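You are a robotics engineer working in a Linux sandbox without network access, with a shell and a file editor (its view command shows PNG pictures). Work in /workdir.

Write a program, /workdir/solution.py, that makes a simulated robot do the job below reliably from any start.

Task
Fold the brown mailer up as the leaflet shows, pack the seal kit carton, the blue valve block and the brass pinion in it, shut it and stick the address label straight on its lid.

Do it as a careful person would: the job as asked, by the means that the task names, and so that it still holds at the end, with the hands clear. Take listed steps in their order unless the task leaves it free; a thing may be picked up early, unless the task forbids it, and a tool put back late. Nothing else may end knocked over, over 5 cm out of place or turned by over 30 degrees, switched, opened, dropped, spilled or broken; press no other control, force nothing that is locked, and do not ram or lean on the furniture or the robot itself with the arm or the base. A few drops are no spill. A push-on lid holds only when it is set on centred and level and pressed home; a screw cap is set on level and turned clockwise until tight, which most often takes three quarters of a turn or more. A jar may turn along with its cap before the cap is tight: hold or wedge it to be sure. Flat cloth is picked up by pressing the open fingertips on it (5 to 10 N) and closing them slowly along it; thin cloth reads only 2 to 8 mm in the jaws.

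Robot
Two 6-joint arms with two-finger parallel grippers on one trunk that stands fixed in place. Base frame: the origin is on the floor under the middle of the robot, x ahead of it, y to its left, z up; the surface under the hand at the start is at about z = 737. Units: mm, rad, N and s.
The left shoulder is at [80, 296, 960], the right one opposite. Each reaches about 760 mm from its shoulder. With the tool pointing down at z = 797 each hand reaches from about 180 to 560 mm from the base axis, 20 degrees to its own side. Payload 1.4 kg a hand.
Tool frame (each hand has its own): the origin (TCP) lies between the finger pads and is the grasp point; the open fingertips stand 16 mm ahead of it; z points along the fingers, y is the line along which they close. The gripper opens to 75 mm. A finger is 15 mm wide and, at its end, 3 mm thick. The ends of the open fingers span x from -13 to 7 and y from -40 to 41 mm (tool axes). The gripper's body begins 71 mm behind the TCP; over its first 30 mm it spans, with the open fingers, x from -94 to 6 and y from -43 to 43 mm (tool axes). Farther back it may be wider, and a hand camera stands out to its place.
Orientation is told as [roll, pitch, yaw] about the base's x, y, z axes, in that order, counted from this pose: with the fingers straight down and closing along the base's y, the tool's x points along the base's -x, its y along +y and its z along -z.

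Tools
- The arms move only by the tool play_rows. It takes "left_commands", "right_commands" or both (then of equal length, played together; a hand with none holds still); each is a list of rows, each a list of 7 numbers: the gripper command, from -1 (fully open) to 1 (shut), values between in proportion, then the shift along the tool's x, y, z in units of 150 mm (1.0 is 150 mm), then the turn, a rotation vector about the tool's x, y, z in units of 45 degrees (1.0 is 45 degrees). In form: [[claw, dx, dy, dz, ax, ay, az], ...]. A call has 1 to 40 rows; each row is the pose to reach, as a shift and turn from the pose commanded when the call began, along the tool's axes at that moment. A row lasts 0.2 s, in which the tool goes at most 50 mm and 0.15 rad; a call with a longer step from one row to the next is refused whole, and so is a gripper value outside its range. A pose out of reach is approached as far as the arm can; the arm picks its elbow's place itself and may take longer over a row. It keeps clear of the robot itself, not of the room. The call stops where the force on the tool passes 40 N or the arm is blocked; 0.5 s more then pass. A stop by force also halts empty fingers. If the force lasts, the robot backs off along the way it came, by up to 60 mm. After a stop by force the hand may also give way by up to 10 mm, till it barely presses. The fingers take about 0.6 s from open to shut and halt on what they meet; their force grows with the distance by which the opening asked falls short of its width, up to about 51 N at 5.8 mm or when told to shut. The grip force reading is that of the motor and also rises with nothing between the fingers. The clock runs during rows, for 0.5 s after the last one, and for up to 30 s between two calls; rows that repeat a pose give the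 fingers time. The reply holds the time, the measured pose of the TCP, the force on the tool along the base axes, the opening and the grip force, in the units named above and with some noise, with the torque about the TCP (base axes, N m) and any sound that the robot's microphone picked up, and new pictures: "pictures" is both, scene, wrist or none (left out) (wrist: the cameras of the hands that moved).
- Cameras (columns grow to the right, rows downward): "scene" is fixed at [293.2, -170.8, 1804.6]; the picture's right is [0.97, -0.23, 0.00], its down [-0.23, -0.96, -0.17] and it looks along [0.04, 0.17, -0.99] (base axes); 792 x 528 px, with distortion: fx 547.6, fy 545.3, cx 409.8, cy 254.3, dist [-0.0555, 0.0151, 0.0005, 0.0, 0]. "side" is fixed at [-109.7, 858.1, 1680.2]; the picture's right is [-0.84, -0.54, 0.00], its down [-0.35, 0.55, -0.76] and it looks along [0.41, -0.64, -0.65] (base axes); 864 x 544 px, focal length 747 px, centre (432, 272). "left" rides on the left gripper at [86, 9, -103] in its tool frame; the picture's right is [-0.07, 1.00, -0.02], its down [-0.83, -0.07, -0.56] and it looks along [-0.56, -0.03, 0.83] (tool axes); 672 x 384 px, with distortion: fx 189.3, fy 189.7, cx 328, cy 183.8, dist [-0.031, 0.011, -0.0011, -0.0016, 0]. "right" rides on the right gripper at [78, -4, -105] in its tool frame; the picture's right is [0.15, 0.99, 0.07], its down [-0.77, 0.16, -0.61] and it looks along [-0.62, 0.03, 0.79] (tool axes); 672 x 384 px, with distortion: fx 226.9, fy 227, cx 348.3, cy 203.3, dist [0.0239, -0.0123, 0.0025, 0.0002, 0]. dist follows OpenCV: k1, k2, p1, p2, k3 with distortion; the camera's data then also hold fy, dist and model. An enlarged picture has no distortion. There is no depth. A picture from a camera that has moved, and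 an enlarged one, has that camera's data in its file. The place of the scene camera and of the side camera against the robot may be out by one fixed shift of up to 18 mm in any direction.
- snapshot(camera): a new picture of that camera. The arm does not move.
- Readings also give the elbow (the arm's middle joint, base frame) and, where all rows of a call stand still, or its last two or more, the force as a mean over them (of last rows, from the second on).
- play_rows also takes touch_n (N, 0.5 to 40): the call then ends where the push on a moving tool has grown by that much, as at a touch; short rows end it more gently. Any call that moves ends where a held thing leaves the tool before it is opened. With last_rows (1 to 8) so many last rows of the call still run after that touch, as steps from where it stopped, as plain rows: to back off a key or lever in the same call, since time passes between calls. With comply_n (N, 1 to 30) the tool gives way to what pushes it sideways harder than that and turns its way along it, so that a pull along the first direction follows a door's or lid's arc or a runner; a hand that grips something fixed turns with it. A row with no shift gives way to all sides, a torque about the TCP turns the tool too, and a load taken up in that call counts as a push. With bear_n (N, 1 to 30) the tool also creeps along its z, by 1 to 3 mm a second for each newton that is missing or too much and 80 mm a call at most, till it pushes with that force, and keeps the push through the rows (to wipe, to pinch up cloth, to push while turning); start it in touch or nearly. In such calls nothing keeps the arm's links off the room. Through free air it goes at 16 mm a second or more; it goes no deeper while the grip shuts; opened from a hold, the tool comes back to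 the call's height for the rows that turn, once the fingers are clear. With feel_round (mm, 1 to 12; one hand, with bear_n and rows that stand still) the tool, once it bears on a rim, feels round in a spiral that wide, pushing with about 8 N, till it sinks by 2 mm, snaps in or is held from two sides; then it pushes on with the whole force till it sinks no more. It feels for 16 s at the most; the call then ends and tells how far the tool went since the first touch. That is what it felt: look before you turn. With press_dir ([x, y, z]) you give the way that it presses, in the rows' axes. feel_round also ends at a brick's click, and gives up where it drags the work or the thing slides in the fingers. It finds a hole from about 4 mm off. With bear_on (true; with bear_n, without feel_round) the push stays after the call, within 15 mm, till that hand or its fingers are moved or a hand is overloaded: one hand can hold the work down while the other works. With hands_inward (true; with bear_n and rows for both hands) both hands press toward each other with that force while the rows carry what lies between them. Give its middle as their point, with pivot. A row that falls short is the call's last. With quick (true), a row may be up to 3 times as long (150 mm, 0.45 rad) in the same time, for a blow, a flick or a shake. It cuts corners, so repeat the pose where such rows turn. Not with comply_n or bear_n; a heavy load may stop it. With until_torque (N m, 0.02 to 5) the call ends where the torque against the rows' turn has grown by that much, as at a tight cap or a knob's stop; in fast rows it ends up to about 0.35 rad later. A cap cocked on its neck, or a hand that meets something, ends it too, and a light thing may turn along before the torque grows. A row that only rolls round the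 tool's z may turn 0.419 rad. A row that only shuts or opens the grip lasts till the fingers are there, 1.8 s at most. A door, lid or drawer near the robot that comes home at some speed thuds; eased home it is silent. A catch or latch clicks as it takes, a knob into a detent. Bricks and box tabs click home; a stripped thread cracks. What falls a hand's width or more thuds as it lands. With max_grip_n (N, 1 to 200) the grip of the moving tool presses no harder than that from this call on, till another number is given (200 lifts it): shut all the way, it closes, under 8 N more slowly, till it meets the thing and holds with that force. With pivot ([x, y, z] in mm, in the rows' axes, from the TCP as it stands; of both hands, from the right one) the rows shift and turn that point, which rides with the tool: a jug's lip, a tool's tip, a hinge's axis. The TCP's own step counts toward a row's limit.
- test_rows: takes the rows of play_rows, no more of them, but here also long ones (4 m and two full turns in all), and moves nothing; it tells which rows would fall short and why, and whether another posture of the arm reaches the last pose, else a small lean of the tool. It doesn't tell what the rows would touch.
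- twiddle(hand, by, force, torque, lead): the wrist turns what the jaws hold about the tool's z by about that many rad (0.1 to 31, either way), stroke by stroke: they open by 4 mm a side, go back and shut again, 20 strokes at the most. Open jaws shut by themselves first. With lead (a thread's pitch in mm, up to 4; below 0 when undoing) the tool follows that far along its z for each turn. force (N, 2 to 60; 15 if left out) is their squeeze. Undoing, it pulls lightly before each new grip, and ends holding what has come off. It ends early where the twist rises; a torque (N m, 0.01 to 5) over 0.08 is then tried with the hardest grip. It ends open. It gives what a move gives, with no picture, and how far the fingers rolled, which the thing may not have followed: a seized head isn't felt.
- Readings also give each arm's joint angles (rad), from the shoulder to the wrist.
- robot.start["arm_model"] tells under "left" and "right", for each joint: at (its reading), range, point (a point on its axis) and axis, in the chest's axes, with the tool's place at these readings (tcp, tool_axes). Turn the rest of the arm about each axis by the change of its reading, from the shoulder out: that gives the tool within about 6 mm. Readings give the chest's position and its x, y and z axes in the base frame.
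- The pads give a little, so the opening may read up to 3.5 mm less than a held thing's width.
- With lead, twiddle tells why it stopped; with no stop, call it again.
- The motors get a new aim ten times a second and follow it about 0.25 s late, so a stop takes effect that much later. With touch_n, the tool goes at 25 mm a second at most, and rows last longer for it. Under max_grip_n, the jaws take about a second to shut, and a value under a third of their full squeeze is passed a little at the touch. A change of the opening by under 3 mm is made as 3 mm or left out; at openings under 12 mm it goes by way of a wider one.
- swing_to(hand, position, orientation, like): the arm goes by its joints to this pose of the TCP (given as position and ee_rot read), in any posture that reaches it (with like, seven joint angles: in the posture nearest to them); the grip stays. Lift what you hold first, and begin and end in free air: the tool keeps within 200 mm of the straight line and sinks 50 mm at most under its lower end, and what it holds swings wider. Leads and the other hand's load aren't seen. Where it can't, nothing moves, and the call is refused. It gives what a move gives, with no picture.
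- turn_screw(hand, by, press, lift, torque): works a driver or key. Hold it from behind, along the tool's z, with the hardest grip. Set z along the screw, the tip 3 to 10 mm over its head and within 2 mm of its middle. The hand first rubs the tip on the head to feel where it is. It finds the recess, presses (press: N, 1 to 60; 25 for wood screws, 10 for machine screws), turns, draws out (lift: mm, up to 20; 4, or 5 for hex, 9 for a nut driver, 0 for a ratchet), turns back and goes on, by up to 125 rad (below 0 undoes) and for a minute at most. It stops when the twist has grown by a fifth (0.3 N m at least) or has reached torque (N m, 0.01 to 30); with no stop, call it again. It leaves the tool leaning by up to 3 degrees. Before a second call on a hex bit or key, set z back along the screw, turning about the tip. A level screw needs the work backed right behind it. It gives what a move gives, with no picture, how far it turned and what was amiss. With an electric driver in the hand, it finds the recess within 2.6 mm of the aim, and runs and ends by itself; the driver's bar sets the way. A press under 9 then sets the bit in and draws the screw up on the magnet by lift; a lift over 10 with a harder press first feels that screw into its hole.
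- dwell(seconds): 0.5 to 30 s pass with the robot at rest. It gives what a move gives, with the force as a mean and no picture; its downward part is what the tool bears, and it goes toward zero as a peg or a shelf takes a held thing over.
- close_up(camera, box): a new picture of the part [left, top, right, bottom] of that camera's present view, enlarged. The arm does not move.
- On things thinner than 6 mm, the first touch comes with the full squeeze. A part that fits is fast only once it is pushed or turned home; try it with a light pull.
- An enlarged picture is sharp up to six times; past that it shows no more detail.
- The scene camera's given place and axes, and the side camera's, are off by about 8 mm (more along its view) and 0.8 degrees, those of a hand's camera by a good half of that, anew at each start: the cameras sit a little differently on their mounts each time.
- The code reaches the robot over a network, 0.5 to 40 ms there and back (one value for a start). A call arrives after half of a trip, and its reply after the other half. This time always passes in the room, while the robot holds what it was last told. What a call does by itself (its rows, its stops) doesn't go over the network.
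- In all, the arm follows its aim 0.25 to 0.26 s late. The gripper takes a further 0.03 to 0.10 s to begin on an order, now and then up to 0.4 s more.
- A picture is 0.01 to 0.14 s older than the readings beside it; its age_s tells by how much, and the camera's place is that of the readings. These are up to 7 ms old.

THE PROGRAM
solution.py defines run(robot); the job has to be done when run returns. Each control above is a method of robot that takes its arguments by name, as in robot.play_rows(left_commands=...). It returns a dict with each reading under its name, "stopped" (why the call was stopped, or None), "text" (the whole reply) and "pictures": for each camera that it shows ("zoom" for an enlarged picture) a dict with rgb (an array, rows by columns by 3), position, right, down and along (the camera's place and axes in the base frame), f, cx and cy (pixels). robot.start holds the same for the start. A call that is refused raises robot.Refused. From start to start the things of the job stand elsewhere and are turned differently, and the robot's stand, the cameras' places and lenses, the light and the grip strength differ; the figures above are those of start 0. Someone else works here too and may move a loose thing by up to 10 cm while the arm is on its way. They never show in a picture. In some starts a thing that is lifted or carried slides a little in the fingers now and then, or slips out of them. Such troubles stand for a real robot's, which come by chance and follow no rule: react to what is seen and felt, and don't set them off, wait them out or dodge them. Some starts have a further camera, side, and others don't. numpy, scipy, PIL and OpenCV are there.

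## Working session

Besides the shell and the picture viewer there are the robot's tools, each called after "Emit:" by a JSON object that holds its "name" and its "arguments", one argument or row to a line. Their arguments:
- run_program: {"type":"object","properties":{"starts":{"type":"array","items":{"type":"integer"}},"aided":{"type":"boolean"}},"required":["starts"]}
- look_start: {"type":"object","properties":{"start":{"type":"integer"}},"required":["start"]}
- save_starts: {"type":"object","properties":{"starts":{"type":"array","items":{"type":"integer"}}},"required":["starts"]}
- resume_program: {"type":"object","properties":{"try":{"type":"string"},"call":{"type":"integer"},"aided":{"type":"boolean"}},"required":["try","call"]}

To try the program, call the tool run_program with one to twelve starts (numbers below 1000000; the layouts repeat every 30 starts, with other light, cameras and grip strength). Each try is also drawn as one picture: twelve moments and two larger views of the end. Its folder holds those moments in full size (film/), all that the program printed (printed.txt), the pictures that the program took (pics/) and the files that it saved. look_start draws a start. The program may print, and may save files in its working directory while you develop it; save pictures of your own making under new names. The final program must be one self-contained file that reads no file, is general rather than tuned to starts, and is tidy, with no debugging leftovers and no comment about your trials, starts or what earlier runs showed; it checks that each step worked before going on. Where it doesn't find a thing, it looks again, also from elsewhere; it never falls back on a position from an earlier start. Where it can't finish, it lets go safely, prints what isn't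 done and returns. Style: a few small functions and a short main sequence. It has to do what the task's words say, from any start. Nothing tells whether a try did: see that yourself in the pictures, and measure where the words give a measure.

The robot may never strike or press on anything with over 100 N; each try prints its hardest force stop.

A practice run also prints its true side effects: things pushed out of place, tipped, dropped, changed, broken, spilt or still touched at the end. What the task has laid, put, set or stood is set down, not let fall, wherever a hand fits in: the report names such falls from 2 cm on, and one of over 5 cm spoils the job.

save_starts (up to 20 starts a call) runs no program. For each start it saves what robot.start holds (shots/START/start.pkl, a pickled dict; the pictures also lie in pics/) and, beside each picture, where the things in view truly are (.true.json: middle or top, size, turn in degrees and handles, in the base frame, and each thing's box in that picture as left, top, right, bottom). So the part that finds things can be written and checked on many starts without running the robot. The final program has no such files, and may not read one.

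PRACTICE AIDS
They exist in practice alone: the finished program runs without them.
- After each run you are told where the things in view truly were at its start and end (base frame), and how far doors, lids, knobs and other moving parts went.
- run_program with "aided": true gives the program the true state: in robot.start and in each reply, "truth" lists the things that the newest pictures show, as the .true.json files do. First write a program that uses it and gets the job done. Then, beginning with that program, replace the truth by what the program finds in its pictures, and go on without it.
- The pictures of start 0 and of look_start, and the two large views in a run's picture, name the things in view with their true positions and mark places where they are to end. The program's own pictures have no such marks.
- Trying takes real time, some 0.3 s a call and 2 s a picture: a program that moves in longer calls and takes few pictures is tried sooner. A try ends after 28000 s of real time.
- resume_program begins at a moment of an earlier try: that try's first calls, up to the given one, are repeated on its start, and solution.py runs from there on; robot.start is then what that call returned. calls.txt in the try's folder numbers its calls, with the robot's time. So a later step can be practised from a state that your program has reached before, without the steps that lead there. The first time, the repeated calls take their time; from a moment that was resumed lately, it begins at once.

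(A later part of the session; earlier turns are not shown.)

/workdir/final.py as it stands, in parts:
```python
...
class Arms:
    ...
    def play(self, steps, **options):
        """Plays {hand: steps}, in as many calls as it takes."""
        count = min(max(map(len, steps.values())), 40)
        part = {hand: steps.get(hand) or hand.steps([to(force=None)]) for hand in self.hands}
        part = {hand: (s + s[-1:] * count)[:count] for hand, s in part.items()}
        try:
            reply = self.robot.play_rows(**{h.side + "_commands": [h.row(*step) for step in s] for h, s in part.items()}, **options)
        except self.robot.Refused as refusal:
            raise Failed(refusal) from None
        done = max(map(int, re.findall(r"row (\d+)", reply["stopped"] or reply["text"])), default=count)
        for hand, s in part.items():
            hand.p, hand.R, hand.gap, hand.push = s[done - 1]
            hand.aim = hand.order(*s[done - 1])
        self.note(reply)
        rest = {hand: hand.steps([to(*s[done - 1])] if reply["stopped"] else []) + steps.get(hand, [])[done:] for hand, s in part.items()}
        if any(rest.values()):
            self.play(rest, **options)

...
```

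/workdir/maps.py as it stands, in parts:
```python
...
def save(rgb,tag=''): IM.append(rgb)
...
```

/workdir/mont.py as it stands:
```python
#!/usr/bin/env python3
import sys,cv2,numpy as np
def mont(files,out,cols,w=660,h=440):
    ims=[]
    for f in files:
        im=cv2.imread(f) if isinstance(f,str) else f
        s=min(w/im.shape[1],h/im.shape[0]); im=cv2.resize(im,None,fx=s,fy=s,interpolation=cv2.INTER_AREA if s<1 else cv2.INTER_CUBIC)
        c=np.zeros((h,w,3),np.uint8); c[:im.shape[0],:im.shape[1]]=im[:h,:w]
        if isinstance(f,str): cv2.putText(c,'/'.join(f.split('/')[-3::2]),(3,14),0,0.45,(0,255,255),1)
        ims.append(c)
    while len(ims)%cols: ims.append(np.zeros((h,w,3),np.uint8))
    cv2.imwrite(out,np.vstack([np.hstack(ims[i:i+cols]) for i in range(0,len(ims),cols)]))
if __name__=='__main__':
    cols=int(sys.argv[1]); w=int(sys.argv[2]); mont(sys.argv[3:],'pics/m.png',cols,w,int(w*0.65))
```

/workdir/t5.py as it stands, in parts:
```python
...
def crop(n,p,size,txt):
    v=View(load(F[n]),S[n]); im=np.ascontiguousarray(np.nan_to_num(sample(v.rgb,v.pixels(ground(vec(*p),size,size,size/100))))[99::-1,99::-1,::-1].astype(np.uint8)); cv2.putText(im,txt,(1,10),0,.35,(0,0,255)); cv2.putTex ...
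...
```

View /workdir/runs/116_start320/film.png

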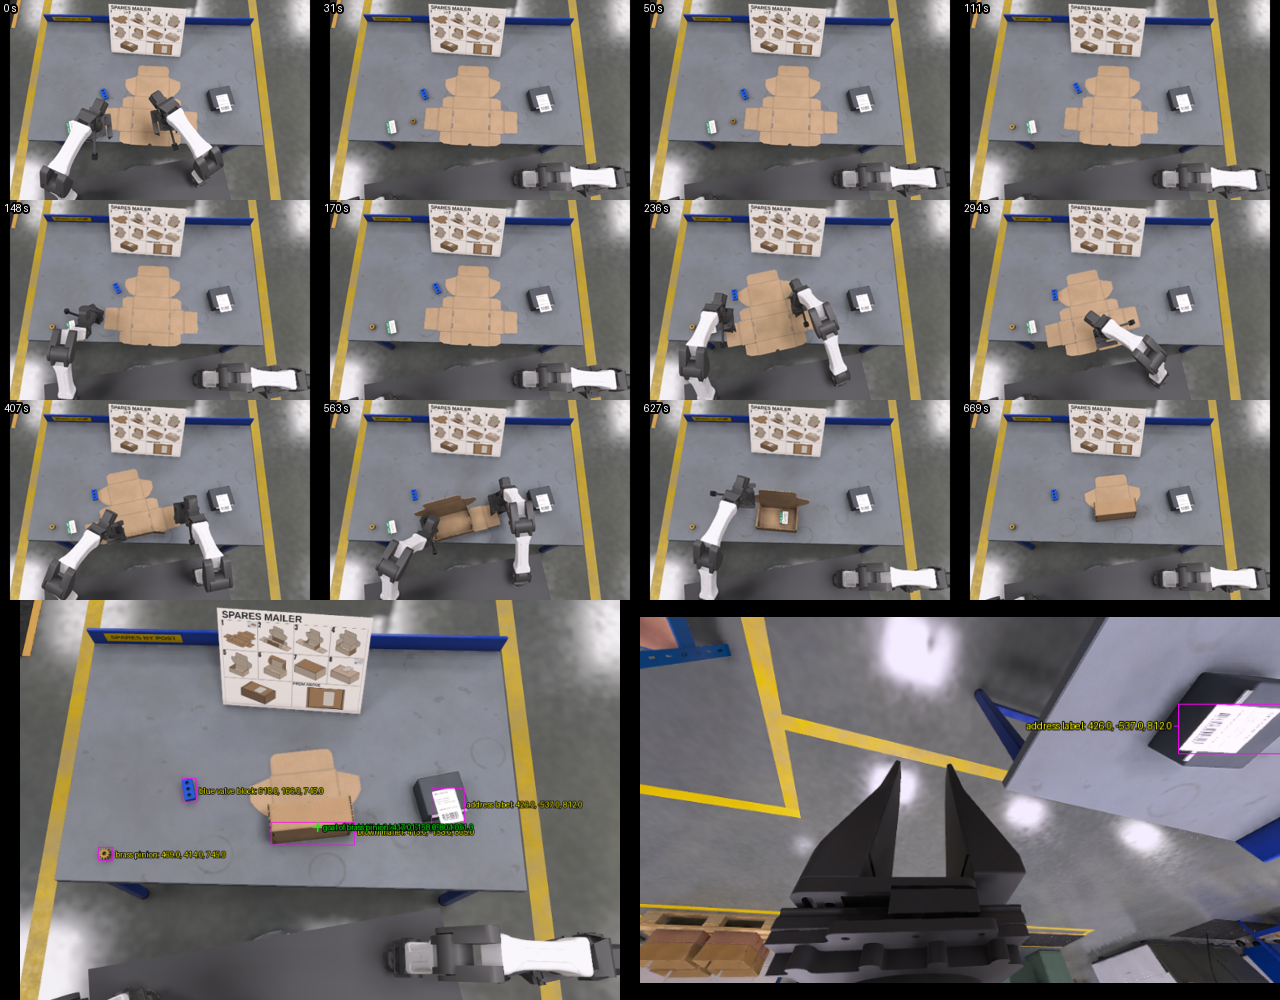

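```bash
cd /workdir; wc -c runs/116_*/printed.txt | tr '\n' ' '; echo; ls runs/116_start320/pics | grep png | tail -32 | tr '\n' ' '; echo; tail -n 75 runs/116_start320/calls.txt | tr '\n' ';' | sed 's/ s / /g; s/play_rows/P/g'; ls runs/116_start320/film
```

```text
  0 runs/116_start301/printed.txt   0 runs/116_start304/printed.txt   0 runs/116_start307/printed.txt   0 runs/116_start308/printed.txt   0 runs/116_start310/printed.txt   0 runs/116_start311/printed.txt   0 runs/116_start313/printed.txt   0 runs/116_start317/printed.txt   0 runs/116_start318/printed.txt   0 runs/116_start319/printed.txt 161 runs/116_start320/printed.txt   0 runs/116_start322/printed.txt 161 total 
200_right.png 205_right.png 208_zoom.png 209_zoom.png 227_zoom.png 228_zoom.png 251_zoom.png 252_zoom.png 253_zoom.png 268_zoom.png 269_zoom.png 285_zoom.png 286_zoom.png 303_zoom.png 304_zoom.png 321_zoom.png 322_zoom.png 356_zoom.png 357_zoom.png 383_zoom.png 384_zoom.png 389_left.png 394_zoom.png 401_zoom.png 402_zoom.png 408_zoom.png 414_zoom.png 422_zoom.png 423_scene.png 424_zoom.png 425_scene.png 426_zoom.png 
319 547.8 P;320 551.5 P;321 551.5 close_up;322 551.8 close_up;323 553.0 swing_to;324 557.7 P;325 558.5 P;326 559.6 swing_to;327 560.7 P;328 562.8 P;329 563.7 P;330 565.5 P;331 566.4 P;332 571.5 P;333 572.6 P;334 574.0 P;335 575.4 P;336 576.5 P;337 577.6 P;338 579.0 P;339 580.5 P;340 581.4 P;341 582.9 P;342 587.0 P;343 588.0 P;344 591.7 P;345 595.4 P;346 595.5 close_up;347 595.7 close_up;348 597.7 swing_to;349 598.7 swing_to;350 599.6 P;351 600.5 P;352 600.5 snapshot;353 602.3 P;354 606.2 P;355 607.1 P;356 608.6 P;357 608.6 close_up;358 612.5 P;359 613.2 P;360 614.6 P;361 617.5 P;362 618.6 P;363 621.3 P;364 621.4 close_up;365 621.6 close_up;366 623.6 swing_to;367 626.2 P;368 626.9 P;369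 629.0 swing_to;370 629.1 close_up;371 631.5 swing_to;372 636.1 P;373 638.8 P;374 639.5 P;375 643.3 P;376 643.3 close_up;377 645.2 swing_to;378 646.1 P;379 647.0 P;380 648.3 P;381 651.0 P;382 652.1 P;383 654.3 swing_to;384 654.3 close_up;385 654.5 snapshot;386 654.8 close_up;387 655.0 snapshot;388 655.7 close_up;389 658.2 swing_to;390 662.7 P;391 665.2 P;392 666.4 P;393 668.6 swing_to;00_0s.png
01_31s.png
02_50s.png
03_111s.png
04_148s.png
05_170s.png
06_236s.png
07_294s.png
08_407s.png
09_563s.png
10_627s.png
11_669s.png
```

```bash
cd /workdir && d=runs/116_start320; ./mont.py 3 420 $d/pics/402_zoom.png $d/film/10_627s.png $d/pics/408_zoom.png $d/pics/414_zoom.png $d/pics/422_zoom.png $d/pics/426_zoom.png; sed -n 60,124p src/kin.py
```

```text
def leaning(ahead, inward):
    """Tool axes with the camera toward the robot and the fingers pointing down, ahead and inward by these degrees."""
    return spin(-inward * X) @ spin(-ahead * Y) @ DOWN


def shoulder(sign):
    return vec(60, 300 * sign, 960)


def joints(sign, p, R):
    """Joint angles in degrees that put the fingertips at these poses; sign is 1 for the left arm, -1 for the right."""
    wrist, (x, y, z) = p + R @ WRIST - shoulder(sign), np.moveaxis(R, -1, 0)
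    out = unit(wrist * LEVEL)
    across, pitch = out @ spin(-90 * Z), np.arctan2(-z @ Z, dot(z, out))
    r, h = dot(wrist, out) - 20 - 74 * np.cos(pitch), wrist @ Z + 74 * np.sin(pitch)
    upper, fore, d = 264, np.hypot(245, 60), np.clip(np.hypot(r, h), 20, 516.2)
    lift = np.arctan2(r, h) - np.arccos((upper ** 2 + d ** 2 - fore ** 2) / (2 * upper * d))
    elbow = np.pi - np.arccos((upper ** 2 + fore ** 2 - d ** 2) / (2 * upper * fore)) + np.arctan2(60, 245)
    return np.degrees([np.arctan2(out @ Y, out @ X), lift, elbow, pitch - lift - elbow + np.pi / 2,
                       np.arcsin(dot(z, across)), np.arctan2(dot(x, across), dot(y, across))]).T


def chain(sign, q):
    """A point on each joint's axis, and the axes."""
    pan = spin(q[0] * Z)
    upper, fore, wrist = (pan @ spin(a * Y) for a in np.cumsum(q[1:4]) - (0, 90, 90))
    links = [shoulder(sign), pan @ (20, 0, 0), upper @ (0, 0, 264), fore @ (245, 0, 60), wrist @ (74, 0, 0), 0 * X]
    return np.cumsum(links, axis=0), np.array([Z, pan @ Y, pan @ Y, pan @ Y, wrist @ Z, wrist @ spin(q[4] * Z) @ X])


def bent(sign, p, R, bends):
    """Where a pose of the fingertips gets to when the joints turn on by `bends`."""
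    points, axes = chain(sign, joints(sign, p, R))
    for point, axis, bend in zip(points[::-1], axes[::-1], bends[::-1]):
        turn = spin(axis * bend)
        p, R = point + turn @ (p - point), turn @ R
    return p, R


def leeway(sign, p, R):
    """Degrees that the joints have left at these poses; below zero a pose is out of reach."""
    q = joints(sign, p, R)
    stretch = 257 - 258 * np.cos(np.radians(q[..., 2] / 2 - 7))
    return np.minimum(np.minimum(q - JOINT_RANGE[:, 0], JOINT_RANGE[:, 1] - q).min(-1), stretch)


def skin(gap):
    """Points on a hand and its camera, from the fingertips and in the hand's axes."""
    half = [(x, gap / 2 + y, -d) for d, y, xs in ((0, 2, (-6, 6)), (36, 10, (-38, 8)), (72, 26, (-92, -43, 8))) for x in xs]
    half += [(8, 44, -105), (-94, 44, -105), (108, 12, -138), (96, 12, -122), (94, 12, -153), (-12, 30, -200), (-72, 30, -200)]
    return np.vstack([half, np.multiply(half, (1, -1, 1))])


def outside(points, middle, heading, half):
    """How far the nearest of the points is from an upright block."""
    return (abs((points - middle) @ spin(heading * Z)) - half).max(-1).min(-1)


def room(blocks, sign, p, R, gap):
    """The leeway of the joints or, where that is less, half of the mm that hand and wrist motor have to spare beside the blocks."""
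    points, wrist = p[..., None, :] + skin(gap) @ np.swapaxes(R, -1, -2), p + R @ WRIST
    motor = wrist + 77 * unit(np.cross(R[..., 2], np.cross(Z, wrist - shoulder(sign))))
    spare = [np.minimum(outside(points, *block), outside(motor[..., None, :], *block) - 36) for block in blocks]
    return np.minimum(leeway(sign, p, R), np.min(spare, axis=0) / 2 - 5)
```

View /workdir/pics/m.png

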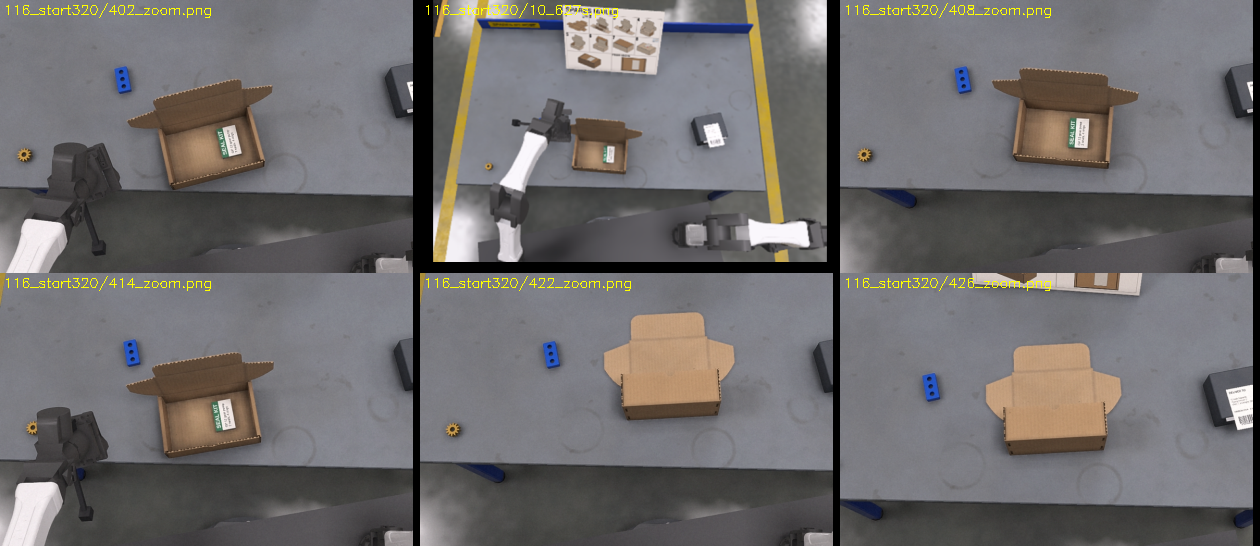

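```bash
cd /workdir && d=runs/116_start320; sed -n 36,130p $d/calls.txt | awk '{printf "%s:%s:%s ", $1,$2,substr($4,1,2)}'; echo; ls $d/pics | grep png | sed -n 18,50p | tr '\n' ' '; ls -d runs/*_start{20,50,80,110,200,230,260,290} 2>/dev/null; sed -n 1,60p src/find.py
```

```text
36:41.6:sn 37:46.1:sn 38:49.8:sn 39:81.9:sw 40:83.0:pl 41:83.8:pl 42:83.8:sn 43:85.4:pl 44:88.9:pl 45:89.8:pl 46:92.8:pl 47:95.3:pl 48:96.4:pl 49:97.1:pl 50:98.8:sw 51:98.8:sn 52:105.4:sw 53:106.5:pl 54:107.4:pl 55:107.4:sn 56:109.2:pl 57:111.3:sw 58:111.3:sn 59:118.8:sw 60:119.7:pl 61:122.0:pl 62:125.2:pl 63:127.9:pl 64:129.2:pl 65:131.2:sw 66:131.2:sn 67:138.5:sw 68:139.4:pl 69:141.8:pl 70:144.9:pl 71:147.6:pl 72:148.9:pl 73:150.9:sw 74:150.9:sn 75:158.0:sw 76:158.9:pl 77:161.2:pl 78:164.4:pl 79:167.1:pl 80:168.4:pl 81:170.4:sw 82:170.4:sn 83:177.3:sw 84:178.3:pl 85:180.6:pl 86:183.7:pl 87:186.4:pl 88:187.8:pl 89:189.8:sw 90:189.8:sn 91:194.3:cl 92:196.7:sw 93:198.0:pl 94:199.9:sw 95:201.0:pl 96:203.6:pl 97:205.9:pl 98:206.6:pl 99:207.3:pl 100:208.6:pl 101:211.1:pl 102:212.2:pl 103:214.7:pl 104:215.9:pl 105:217.8:sw 106:219.9:sw 107:219.9:cl 108:222.2:sw 109:223.5:pl 110:225.5:sw 111:226.7:pl 112:228.8:pl 113:230.1:pl 114:230.8:pl 115:231.6:pl 116:232.7:pl 117:235.2:pl 118:236.3:pl 119:238.8:pl 120:240.0:pl 121:242.0:sw 122:244.0:sw 123:244.0:cl 124:245.9:pl 125:248.2:sw 126:248.9:pl 127:248.9:sn 128:249.7:pl 129:250.7:sw 130:251.8:pl 
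036_zoom.png 037_scene.png 038_zoom.png 039_scene.png 040_scene.png 041_scene.png 042_scene.png 047_left.png 058_scene.png 063_left.png 067_scene.png 077_scene.png 087_scene.png 097_scene.png 106_scene.png 107_zoom.png 125_zoom.png 143_zoom.png 148_left.png 152_left.png 156_left.png 160_left.png 164_left.png 169_left.png 173_left.png 179_right.png 184_right.png 188_right.png 192_right.png 196_right.png 200_right.png 205_right.png 208_zoom.png runs/086_start20
runs/089_start200
runs/094_start110
runs/098_start230
runs/107_start260


# ---------------------------------------------------------------- finding the things

LOOKS = [((0, 60, 120), -Z, Y - X), ((40, 190, 50), (0, -0.1, -1), -X), ((0, 120, 60), (0, -1.2, -1), -X),
         ((60, 60, 50), (0.6, -0.3, -1), -X), ((20, 40, 50), (0.6, -0.4, -1), Y), ((-90, 70, 50), -Z, Y),
         ((-60, 200, 100), -Z, Y - X)]


def seek(bench, name):
    """Looks for a thing all over the table, if need be with the hands' cameras too. Returns its place and heading."""
    bench.park()
    depth = 760 if name in PARTS else 650
    wanted = PATTERNS.get(name) or bench.box.pattern(), vec(780 - depth / 2, 80, bench.box.pose[2]), depth, 1420
    found = [spot(bench.overview(), *wanted)]
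    for hand, x, y in (bench.left, 390, 340), (bench.left, 280, 520), (bench.right, 390, -380):
        if found[-1][0] < 0.42:
            bench.swing(hand, vec(x, y, 950), DOWN)
            found.append(spot(bench.view(hand), *wanted))
            bench.park(hand)
    score, place, heading = max(found, key=lambda f: f[0])
    spotted(bench, name, score, place, heading, len(found))  #DEV
    bench.expect(score > 0.32, f"the {name} is not to be seen")
    return place, heading


def calibrate(bench, around):
    """Learns where the hands and the cameras truly are, from pictures of the flat blank taken around a given pose."""
    views = {hand: [] for hand in bench.hands}
    for hand in bench.hands:
        bench.go(hand, to(gap=75))
        for p, pointing, camera_side in LOOKS:
            p, R = around.placed(hand.sign, p, attitude(pointing, camera_side))[:2]
            if room(bench.blocks, hand.sign, *hand.aim_for(p, R, 0 * X), 75) > 6:
                with suppress(Failed):
                    bench.travel(hand, p, R)
                    views[hand].append(bench.view(hand))
        bench.park(hand)
    everything = sum(views.values(), [bench.overview(bench.box(90, 0, 0), 330)])
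    keep(bench, *everything)  #DEV
    if not bench.scene_error.any():
        bench.scene_error[:3] = rough_shift(everything[1:], bench.box)
        bench.box.pose[:3] += bench.scene_error[:3]
    unknowns = [(bench.box.pose, (30, 30, 10, 5)), (bench.scene_error, SCENE_SPREAD)] + [(hand.error, ARM_SPREAD) for hand in views]
    count = align(everything, bench.box, unknowns, 40, [match_fingertips(v) for v in views.values()])
    calibrated(bench, count, len(everything))  #DEV
    if count < 200 * len(everything):
        for error, _ in unknowns[1:]:
            error[:] = 0
        raise Failed("the cameras do not agree on where the mailer lies")


def map_table(bench):
    """The bare top is what has the table's smoothly changing colour and hangs together with the mailer's place."""
    view, grid = bench.overview(), TABLE + bench.box.pose[2] * Z
    rgb, colour, (x, y, _) = sample(view.rgb, view.pixels(grid)), table_colour(view, grid), np.moveaxis(grid / 500, -1, 0)
    terms = np.dstack([x ** 0, x, y, x * x, x * y, y * y])
    for limit in 0.5, 0.4, 0.35:
        top = contrast(rgb, colour)[..., 3] < limit
        colour = (terms @ np.linalg.lstsq(terms[top], rgb[top], rcond=None)[0]).clip(0)
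```

```bash
cd /workdir && python3 - <<'E'
from PIL import Image, ImageDraw
d='runs/116_start320/pics/'
W=Image.new('RGB',(1260,560))
for i,n in enumerate(['058','067','077','087','097','106']):
    im=Image.open(d+n+'_scene.png'); w,h=im.size
    cx,cy=w*0.335,h*0.455
    c=im.crop((int(cx-w*.07),int(cy-w*.07),int(cx+w*.07),int(cy+w*.07))).resize((210,210),Image.LANCZOS)
    ImageDraw.Draw(c).text((3,3),n,fill='yellow'); W.paste(c,(210*i,0))
im=Image.open(d+'063_left.png'); W.paste(im.resize((612,350)),(0,210))
im=Image.open('runs/116_start320/film/04_148s.png'); W.paste(im.resize((525,350)),(620,210))
W.save('pics/m.png')
E
for d in runs/086_start20 runs/089_start200 runs/094_start110 runs/098_start230 runs/107_start260; do echo "## $d"; [ -f $d/log.txt ] && awk '/== setup/,/== front/' $d/log.txt | grep -E "plan|block|press|drawn|RETRY|NOTE" | cut -c1-170; done
```

```text
## runs/086_start20
  block 0.77 n1 [618.  94.] 14 err [  8.4 -14.6] 0
plan (430,-20,-10) 16b 16a 29 30 16 (410,20,0) 9 6a 23 12 12 12 7 (440,0,15) 7 32
  block 0.62 n-1 [611.  99.] 13 err [ 1.4 -9.6] -1
aside block [550.  330.  743.7] 87.0
[down] 185 l=(30,480,1 e 1,-0,-0 w30 F1.4,0.2,-1.4 N3) block=21,485,8,17,0
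  block 0.74 n1 [546. 332.] 4 err [ 3.2 -4.3] 0
## runs/089_start200
## runs/094_start110
plan (400,-20,5) 15a 22a 29 29 9 17 12a 21 28 28 29 (430,0,0) 10 (440,0,15) 7 30
  block 0.60 n-1 [610.  98.] 16 err [-1.2 -7.5] 2
[grip] 171 l=(142,273,3 e -1,-1,-2 w30 F0.3,0.1,-0.5 N2) block=138,280,8,29,0
aside block [540.  340.  742.4] 87.0
[down] 175 l=(15,487,1 e 1,1,-1 w30 F1.9,0.3,-2.0 N6) block=9,492,8,19,0
  block 0.84 n1 [538. 340.] 4 err [ 3.8 -4.7] -2
## runs/098_start230
plan (390,-20,5) 10a 17a 25 25 14 19 14a 17 24 24 25 (430,0,0) 10 (440,0,15) 6 32
  block 0.57 n-1 [611. 106.] 14 err [ 1.5 -5. ] -0
[grip] 134 l=(144,274,5 e -2,-0,-4 w30 F0.6,-0.0,-1.1 N2) block=138,281,8,27,0
aside block [540.  340.  739.7] 87.0
[down] 138 l=(21,486,4 e -0,-1,-4 w30 F2.1,0.3,-3.0 N2) block=14,490,8,18,0
  block 0.81 n1 [537. 341.] 4 err [ 2.8 -4.9] -1
## runs/107_start260
plan (390,-20,5) 10a 18a 25 25 14 20 13b (410,0,0) 26 35 35 36 9 (420,0,15) 7 23
  block 0.65 n-1 [606.  98.] 16 err [ -2.8 -10.4] 2
[grip] 112 l=(141,269,5 e -1,1,-4 w30 F0.4,0.3,-1.0 N2) block=140,280,8,30,0
aside block [540.  340.  742.5] 88.0
[down] 116 l=(19,488,3 e 0,-1,-3 w30 F1.9,0.4,-2.4 N2) block=15,493,8,19,0
  block 0.84 n1 [540. 343.] 4 err [ 2.9 -3.9] -2
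```

View /workdir/pics/m.png

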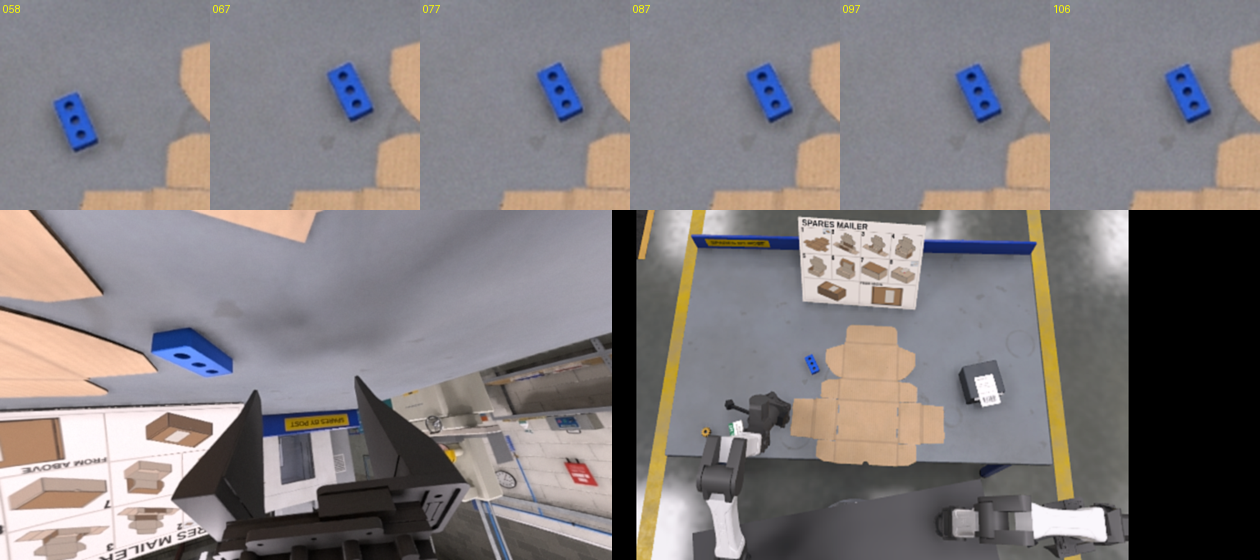

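```bash
cd /workdir; ./mk stop=front
```

```text
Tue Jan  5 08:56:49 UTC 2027
```

Emit:
{"name": "run_program", "arguments": {
  "starts": [320],
  "aided": true
}}

```text
start 320: the program ran to its end; ended at 269 s after 175 calls; force stops 0; side effects: none; picture: runs/117_start320/film.png
truly, at the start (base frame, mm): brown mailer middle [414.0, -131.0, 738.0], turned -103.0 degrees; seal kit carton middle [449.0, 311.0, 745.0], turned 6.0 degrees; brown mailer inside top [418.0, -132.0, 740.0], turned -103.0 degrees; blue valve block middle [613.0, 108.0, 745.0], turned 14.0 degrees; brass pinion middle [464.0, 188.0, 745.0], turned -50.0 degrees; address label middle [426.0, -537.0, 812.0], turned -88.0 degrees; brown mailer right front ear middle [286.0, -240.0, 738.0], turned to -0.0 degrees (shut 90.0, open 0.0); brown mailer left front ear middle [345.0, 23.0, 738.0], turned to -0.0 degrees (shut 90.0, open 0.0); brown mailer front wall middle [314.0, -108.0, 738.0], turned to 0.0 degrees (shut 90.0, open 0.0); brown mailer right outer wall middle [383.0, -272.0, 738.0], turned to -0.0 degrees (shut 90.0, open 0.0); brown mailer left inner wall middle [463.0, 88.0, 738.0], turned to 0.0 degrees (shut 90.0, open 0.0); brown mailer left wall top middle [455.0, 50.0, 738.0], turned to 0.0 degrees (shut 90.0, open 0.0); brown mailer left outer wall middle [446.0, 11.0, 738.0], turned to 0.0 degrees (shut 90.0, open 0.0); brown mailer right wall top middle [374.0, -311.0, 738.0], turned to 0.0 degrees (shut 90.0, open 0.0); brown mailer right inner wall middle [365.0, -349.0, 738.0], turned to 0.0 degrees (shut 90.0, open 0.0); brown mailer right back ear middle [484.0, -285.0, 738.0], turned to 0.0 degrees (shut 90.0, open 0.0)
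truly, at the end (base frame, mm): brown mailer middle [397.0, -14.0, 738.0], turned -98.0 degrees; seal kit carton middle [463.0, 382.0, 745.0], turned 11.0 degrees; brown mailer inside top [401.0, -15.0, 740.0], turned -98.0 degrees; blue valve block middle [549.0, 413.0, 745.0], turned 14.0 degrees; brass pinion middle [477.0, 469.0, 745.0], turned -60.0 degrees; address label middle [426.0, -537.0, 812.0], turned -88.0 degrees
truly, parts that move: brown mailer right front ear turns from 90 (shut) to 0 (open) degrees: -0 at the start, -0 to -0 on the way, 0 at the end; brown mailer left front ear turns from 90 (shut) to 0 (open) degrees: -0 at the start, -0 to -0 on the way, 0 at the end; brown mailer front wall turns from 90 (shut) to 0 (open) degrees: 0 at the start, 0 to 0 on the way, 0 at the end; brown mailer right outer wall turns from 90 (shut) to 0 (open) degrees: -0 at the start, -0 to -0 on the way, 0 at the end; brown mailer left inner wall turns from 90 (shut) to 0 (open) degrees: 0 at the start, 0 to 0.1 on the way, 0.1 at the end; brown mailer left wall top turns from 90 (shut) to 0 (open) degrees: 0 at the start, -0.1 to 0.1 on the way, -0.1 at the end; brown mailer left outer wall turns from 90 (shut) to 0 (open) degrees: 0 at the start, 0 to 0 on the way, 0 at the end; brown mailer right wall top turns from 90 (shut) to 0 (open) degrees: 0 at the start, 0 to 0 on the way, 0 at the end
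```

```bash
cd /workdir && cut -c1-200 runs/117_start320/log.txt | grep -v "route\|drag"; ls runs/117_start320/*.jpg
```

```text
== survey call 0
  mailer 0.73 n1 [ 412. -108.] -12 err [-2.4 22.6] 1
  cal 3720 13 [ 411.1 -127.4  742.9  -13.1] [-2.9  3.6  6.4 -0.1] [ -0.  -16.7  -1.5  -0.1  -0.1  -0.2] [-0.6  0.1 -0.1 -2.2  1.4  2.2] [ 0.5  0.2  0.1  1.6 -0.5  0.7]
  label 0.75 n1 [ 421. -529.] 2 err [-1.   4.2] 0
  label 1.00 n0 [ 421. -531.] 1 err [-1.3  2.8] -1
  carton 0.59 n1 [450. 312.] 4 err [ 2.4 -2.5] -2
  block 0.79 n1 [612. 108.] 14 err [ 1.3 -3.1] 0
  pinion 0.79 n1 [464. 189.] 30 err [ 2.7 -2.5] 80
[survey done] 28 l=(-565,560,215 e 13,-4,2 w75 F0.4,0.2,1.6 N1) r=(-300,-484,218 e -7,-11,-1 w75 F0.2,0.3,0.1 N5) box=414,-131,738,-13,0
== setup call 38
plan (400,0,-5) 15b 15a (390,0,0) 25 25 18 16 12a 15 26 26 26 7 (420,0,15) 7 23
[setup done] 28 
== layout call 38
  carton 0.61 n-1 [442. 309.] 4 err [-5.6 -5.5] -2
[grip] 89 l=(-66,434,2 e 0,-0,-1 w45 F0.2,0.2,-0.7 N1) r=(-306,-493,216 e -0,-2,1 w75 F0.1,-0.2,0.8 N0) carton=-66,440,8,17,0
aside carton [460.  380.  742.9] 85.0
[down] 92 l=(-67,505,2 e -0,0,-2 w45 F0.8,0.0,-1.7 N3) carton=-68,511,8,24,0
  carton 0.60 n1 [464. 382.] 10 err [ 3.2 -3.5] -1
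  pinion 0.69 n-1 [458. 178.] 44 err [ -4.3 -14. ] -86
[grip] 112 l=(-21,315,2 e -1,-1,-1 w30 F0.1,0.1,-0.3 N2) pinion=-25,324,8,-40,0
aside pinion [480.  470.  742.9] 84.0
[down] 116 l=(-70,596,2 e 1,2,-2 w30 F1.0,0.4,-1.9 N1) pinion=-74,599,8,-47,0
  pinion 0.76 n1 [480. 468.] 24 err [ 5.  -4.4] 84
  block 0.72 n-1 [625. 101.] 16 err [-36.7 -18. ] 2
[grip] 136 l=(150,273,2 e -0,0,-1 w0 F0.2,0.0,-0.2 N1) block=214,307,8,27,0
[down] 136 
  block 0.79 n1 [690. 118.] 14 err [-0.2 -4.5] 0
[press] 152 l=(221,300,11 e 2,1,5 w0 F-1.0,-0.0,-4.1 N8)
[drawn] 156 l=(78,331,9 e 1,3,5 w0 F-2.3,-0.1,-2.5 N4) block=71,336,8,27,0
  block 0.80 n1 [559. 180.] 12 err [ 2.2 -2.8] -2
  block 0.69 n-1 [552. 172.] 16 err [ -4.8 -10.8] 2
[grip] 175 l=(73,329,4 e -1,-0,-3 w30 F0.3,0.1,-0.8 N2) block=71,339,8,30,1
aside block [550.  410.  742.9] 85.0
[down] 179 l=(11,556,3 e 2,-1,-3 w30 F1.3,0.2,-1.8 N3) block=9,560,8,27,0
  block 0.79 n1 [552. 412.] 14 err [ 4.7 -4.3] 0
  loc k6 0.81 [ 411. -127.  -13.] err [ 0.1 -0.1  0. ]
  loc k7 0.80 [395. -12.  -8.] err [ 0.7 -1.3  0.1]
  cal 4071 15 [396.7 -14.  736.3  -7.9] [-0.3 -0.  -0.2  0.1] [  0.1 -17.3 -10.1  -0.2  -0.2  -0.1] [-0.3  0.6  0.4 -2.6  0.7  2.3] [-0.2  0.5  0.3  1.6 -0.3  0.5]
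[layout done] 269 l=(-470,494,218 e 1,-0,5 w75 F0.2,0.1,1.7 N1) r=(-322,-575,220 e 2,-0,4 w74 F0.2,0.2,1.6 N5)
== front call 175
runs/117_start320/s01.jpg
runs/117_start320/s02.jpg
```

```bash
cd /workdir && cat > solution.py <<'E'
import numpy as np
def run(robot):
    s = robot.start
    print({k: s[k] for k in ('left_position','left_ee_rot','left_ft_force','left_grip_width','left_joint angles') if k in s})
    print(s['text'][:400])
    r = robot.snapshot(camera='left')
    c = robot.snapshot(camera='scene'); h, w = c['pictures']['scene']['rgb'].shape[:2]
    print([(t['name'], t['centre'], t['yaw']) for t in r['truth'] + c['truth'] if 'block' in t['name']])
    robot.close_up(camera='scene', box=[int(w*.26), int(h*.36), int(w*.42), int(h*.52)])
    raise SystemExit
E
```

```text
(no output)
```

Emit:
{"name": "resume_program", "arguments": {
  "try": "116_start320",
  "call": 61,
  "aided": true
}}

```text
start 320: the program ran to its end; ended at 123 s after 3 calls; force stops 0; side effects: sp valve is still touched; picture: runs/118_start320/film.png
truly, at the start (base frame, mm): brown mailer middle [414.0, -131.0, 738.0], turned -103.0 degrees; seal kit carton middle [449.0, 311.0, 745.0], turned 6.0 degrees; brown mailer inside top [418.0, -132.0, 740.0], turned -103.0 degrees; blue valve block middle [613.0, 108.0, 745.0], turned 14.0 degrees; brass pinion middle [464.0, 188.0, 745.0], turned -50.0 degrees; address label middle [426.0, -537.0, 812.0], turned -88.0 degrees; brown mailer right front ear middle [286.0, -240.0, 738.0], turned to -0.0 degrees (shut 90.0, open 0.0); brown mailer left front ear middle [345.0, 23.0, 738.0], turned to -0.0 degrees (shut 90.0, open 0.0); brown mailer front wall middle [314.0, -108.0, 738.0], turned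 to 0.0 degrees (shut 90.0, open 0.0); brown mailer right outer wall middle [383.0, -272.0, 738.0], turned to -0.0 degrees (shut 90.0, open 0.0); brown mailer left inner wall middle [463.0, 88.0, 738.0], turned to 0.0 degrees (shut 90.0, open 0.0); brown mailer left wall top middle [455.0, 50.0, 738.0], turned to 0.0 degrees (shut 90.0, open 0.0); brown mailer left outer wall middle [446.0, 11.0, 738.0], turned to 0.0 degrees (shut 90.0, open 0.0); brown mailer right wall top middle [374.0, -311.0, 738.0], turned to 0.0 degrees (shut 90.0, open 0.0); brown mailer right inner wall middle [365.0, -349.0, 738.0], turned to 0.0 degrees (shut 90.0, open 0.0); brown mailer right back ear middle [484.0, -285.0, 738.0], turned to 0.0 degrees (shut 90.0, open 0.0)
truly, at the end (base frame, mm): brown mailer middle [414.0, -131.0, 738.0], turned -103.0 degrees; seal kit carton middle [449.0, 311.0, 745.0], turned 6.0 degrees; brown mailer inside top [418.0, -132.0, 740.0], turned -103.0 degrees; blue valve block middle [637.0, 30.0, 745.0], turned 12.0 degrees; brass pinion middle [468.0, 413.0, 745.0], turned -71.0 degrees; address label middle [426.0, -537.0, 812.0], turned -88.0 degrees; brown mailer left lid wing middle [642.0, -54.0, 738.0], turned to 0.0 degrees (shut 90.0, open 0.0); brown mailer left back ear middle [543.0, -21.0, 738.0], turned to 0.0 degrees (shut 90.0, open 0.0); brown mailer left inner wall middle [463.0, 88.0, 738.0], turned to 0.0 degrees (shut 90.0, open 0.0); brown mailer left wall top middle [455.0, 50.0, 738.0], turned to 0.0 degrees (shut 90.0, open 0.0); brown mailer left outer wall middle [446.0, 11.0, 738.0], turned to 0.0 degrees (shut 90.0, open 0.0); brown mailer lid middle [614.0, -175.0, 738.0], turned to -0.0 degrees (shut 90.0, open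 0.0); brown mailer back wall middle [515.0, -153.0, 738.0], turned to -0.0 degrees (shut 90.0, open 0.0); brown mailer tuck flap middle [709.0, -197.0, 738.0], turned to -0.0 degrees (shut 90.0, open 0.0); brown mailer left front ear middle [345.0, 23.0, 738.0], turned to -0.0 degrees (shut 90.0, open 0.0); brown mailer right lid wing middle [587.0, -297.0, 738.0], turned to 0.0 degrees (shut 90.0, open 0.0)
truly, parts that move: brown mailer right front ear turns from 90 (shut) to 0 (open) degrees: -0 at the start, -0 to -0 on the way, -0 at the end; brown mailer left front ear turns from 90 (shut) to 0 (open) degrees: -0 at the start, -0 to -0 on the way, -0 at the end; brown mailer front wall turns from 90 (shut) to 0 (open) degrees: 0 at the start, 0 to 0 on the way, 0 at the end; brown mailer right outer wall turns from 90 (shut) to 0 (open) degrees: -0 at the start, -0 to -0 on the way, -0 at the end; brown mailer left inner wall turns from 90 (shut) to 0 (open) degrees: 0 at the start, 0 to 0 on the way, 0 at the end; brown mailer left wall top turns from 90 (shut) to 0 (open) degrees: 0 at the start, 0 to 0 on the way, 0 at the end; brown mailer left outer wall turns from 90 (shut) to 0 (open) degrees: 0 at the start, 0 to 0 on the way, 0 at the end; brown mailer right wall top turns from 90 (shut) to 0 (open) degrees: 0 at the start, 0 to 0 on the way, 0 at the end
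{'left_position': [625.1, 40.1, 757.1], 'left_ee_rot': [0.83, -0.042, -1.986], 'left_ft_force': [6.6, -3.3, 0.3], 'left_grip_width': 0.0, 'left_joint angles': [0.513, 1.086, 0.0, 1.422, -0.197, 1.616, -1.473]}
t: 122.7
left_position: [625.1, 40.1, 757.1]
left_ee_rot: [0.83, -0.042, -1.986]
left_ft_force: [6.6, -3.3, 0.3]
left_torque: [-0.01, -0.05, -0.02]
left_grip_width: 0.0
left_finger_force: 34.9
left_joint angles: [0.513, 1.086, 0.0, 1.422, -0.197, 1.616, -1.473]
left_elbow: [281.0, 175.1, 1083.1]
right_position: [-7.6, -545.5, 974.2]
right_ee_rot: [0.002, -0.025, -1.571]
right_ft_force: [1.6, 2.2, 
[('blue valve block', [637.0, 30.0, 745.0], 12.0), ('blue valve block', [637.0, 30.0, 745.0], 12.0)]
```

```bash
cd /workdir && cp old/solution_115_final.py solution.py; ./mont.py 2 520 runs/118_start320/pics/*left.png runs/118_start320/pics/*zoom.png
```

```text
(no output)
```

View /workdir/pics/m.png

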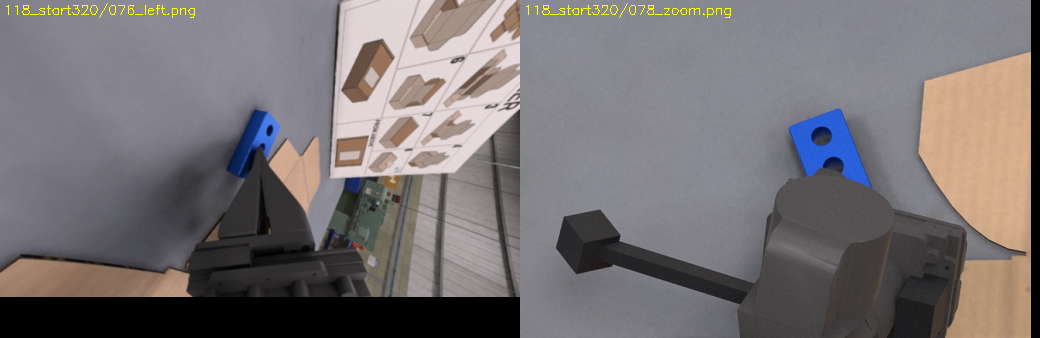

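```bash
cd /workdir
sed -n 100,214p src/find.py
```

```text
# ---------------------------------------------------------------- making room

NEAREST = 290  # how near to the robot the hands can still work on the mailer


def apart(a, b):
    """How far poses of the mailer are from each other, in mm at its flaps."""
    return np.sqrt((a - b) ** 2 @ vec(1, 1, 0, 9))


class Need:
    """The space that one way of doing a step takes around the mailer, and the place chosen for it."""

    def __init__(self, bench, box, action):
        rehearsal = Rehearsal(bench, box)
        action(rehearsal)
        self.action, self.fold, self.poses = action, rehearsal.box.fold, list(rehearsal.poses.values())
        grid = box(ground(100 * X, 480, 480, 60).reshape(-1, 3))
        self.outline = box.local(np.vstack([rim(box)[0], grid[covered(box.faces(), box(1e4 * Z), grid)]])) * LEVEL
        halfway = Mailer(0, 0, 0, 0)
        halfway.fold = {name: (box.fold[name] + self.fold[name]) / 2 for name in PANELS}
        self.raised = np.array([60 * Z] + [p for corners, _ in halfway.faces() for p in corners if p[2] > 25])  # flat card fits under the chest
        self.place = None

    def room(self, bench, places):
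        R = np.array([spin(heading * Z) for heading in places[:, 3]])
        least = np.minimum(self.spare(bench, places) / 2, outside(places[:, None, :3] + self.raised @ R.swapaxes(1, 2), *CHEST))
        for sign, p, axes, gap in self.poses:
            fit = least > -15
            least[fit] = np.minimum(least[fit], room(bench.blocks, sign, places[fit, :3] + R[fit] @ p, R[fit] @ axes, gap))
        return least

    def spare(self, bench, places):
        """How far the outline stays from what is in its way. It may hang over the table's near edge."""
        spokes = np.array([self.outline @ spin(heading * Z).T for heading in places[:, 3]])
        edge, overhang = places[:, None, :3] + spokes, (0.3 + abs(self.outline @ Y) / 500) * (67 - spokes @ X).clip(0)
        return np.minimum((bench.inland(edge) + overhang).min(1), outside(edge, *bench.blocks[-1]))

    def route(self, bench, start):
        """Poses from `start` to the chosen place, each moved aside as far as the outline needs, but not under the robot's chest."""
        aside = np.array([(x, y, 0, 0) for x in range(-120, 41, 8) for y in range(-80, 81, 16)])
        poses = np.linspace(start, self.place, int(apart(start, self.place) / 20) + 3)[1:]
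        poses[:, 2] = start[2]
        for pose in poses[:-1]:
            moves = aside[pose[0] + aside[:, 0] >= min(start[0], NEAREST)]
            pose += moves[(self.spare(bench, pose + moves).clip(None, 6) - np.linalg.norm(moves, axis=1) / 3).argmax()]
        return poses


def make_plan(bench):
    """Chooses how each step is done and where the mailer lies for it, so that the hands have room and it is seldom moved."""
    z, options = bench.box.pose[2], {}
    places = np.array([(x, y, z, h) for x in range(NEAREST, 451, 10) for y in range(-100, 221, 20) for h in range(-40, 36, 5)])
    box, cost = Mailer(390, 0, z, 0), apart(places, bench.box.pose) / 100

    def trips(place):
        return apart(places, place) / 40 + 2 * (places != place).any(1)

    for name, (_, _, ways) in STEPS.items():
        needs = [Need(bench, box, way) for way in ways]
        rooms = np.array([need.room(bench, places) for need in needs])
        cost = [(trips(place) + cost).min() for place in places] + 10 * np.exp(-rooms.max(0) / 3) + (apart(places, box.pose) / 180) ** 2
        options[name], box.fold = (needs, rooms, cost), needs[0].fold
    best = cost.argmin()
    for name, (needs, rooms, cost) in reversed(options.items()):
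        best = (trips(places[best]) + cost).argmin()
        bench.plan = {name: needs[rooms[:, best].clip(None, 10).argmax()], **bench.plan}
        bench.plan[name].place = places[best]
        bench.plan[name].note = f'{rooms[:, best].max():.0f}' + 'abcd'[rooms[:, best].clip(None, 10).argmax()] * (len(rooms) > 1)  #DEV
    planned(bench)  #DEV


def make_room(bench, name):
    """Slides the mailer to the place chosen for a step, unless it lies well enough."""
    need, slide = bench.plan[name], STEPS[name][0]
    for slack in 2, 2, 2.5, 3, 4, 6:
        here, there = need.room(bench, np.array([bench.box.pose, need.place]))
        if apart(bench.box.pose, need.place) < (32 if here > min(there - slack, 5) else 2.5 * slack):
            return
        bench.park()
        log('  route', *('(%.0f,%.0f,%.0f)' % tuple(p[[0, 1, 3]]) for p in need.route(bench, bench.box.pose)))  #DEV
        slide(bench, [pose for pose in need.route(bench, bench.box.pose) if abs(pose[3] - bench.box.pose[3]) < 42])
        bench.locate()
    raise Failed("the mailer does not slide to where there is room")


def drag(bench, route, grip=vec(10, 140, 3)):
    """Presses a fingertip of each hand on the mailer and slides it along. The fingers go a quarter farther, as they creep on the card."""
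    box, heading = bench.box, (bench.box.pose[3] + route[-1][3]) / 2
    stops = [box] + [Mailer(*box.pose + 1.25 * (pose - box.pose)) for pose in route]
    askew = spin(-heading * Z) * (0.87, 0.87, 1) if abs(heading) > 32 else np.eye(3)

    def stroke(choice):
        p, R = choice
        return [to(box(p + 40 * Z), R, 0), *landing(box(p), 8),
                *(to(b(p), force=3 * unit(b(p) - a(p)) - 8 * Z, speed=300) for a, b in zip(stops, stops[1:]))]

    strokes = {}
    for hand in bench.hands:
        p = askew @ (grip * (1, hand.sign, 1))
        out = unit((box(p) - shoulder(hand.sign)) * LEVEL)
        choices = [(p + ahead * X, attitude(k * out - Z - 0.2 * hand.sign * Y, side))
                   for ahead in (0, 35) for side in (-X, hand.sign * np.cross(Z, out)) for k in (0, 0.3, 0.6)]
        strokes[hand] = stroke(bench.easiest(hand, choices, stroke)[0])
        bench.travel(hand, *strokes[hand][0][:2])
    bench.move({hand: path[:4] for hand, path in strokes.items()})
    bench.move({hand: path[4:] for hand, path in strokes.items()})
    state(bench, 'drag')  #DEV
    for _ in range(2):
        bench.move({hand: [to(hand.p + (path[-1][0] - hand.at).clip(-8, 8) * LEVEL, force=None)] for hand, path in strokes.items()})
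    state(bench, 'drag')  #DEV
    bench.move({hand: [to(hand.at, force=-8 * Z), to(), to(hand.at + 20 * Z)] for hand in strokes})
    box.pose[:] = route[-1]
    bench.retreat()
```

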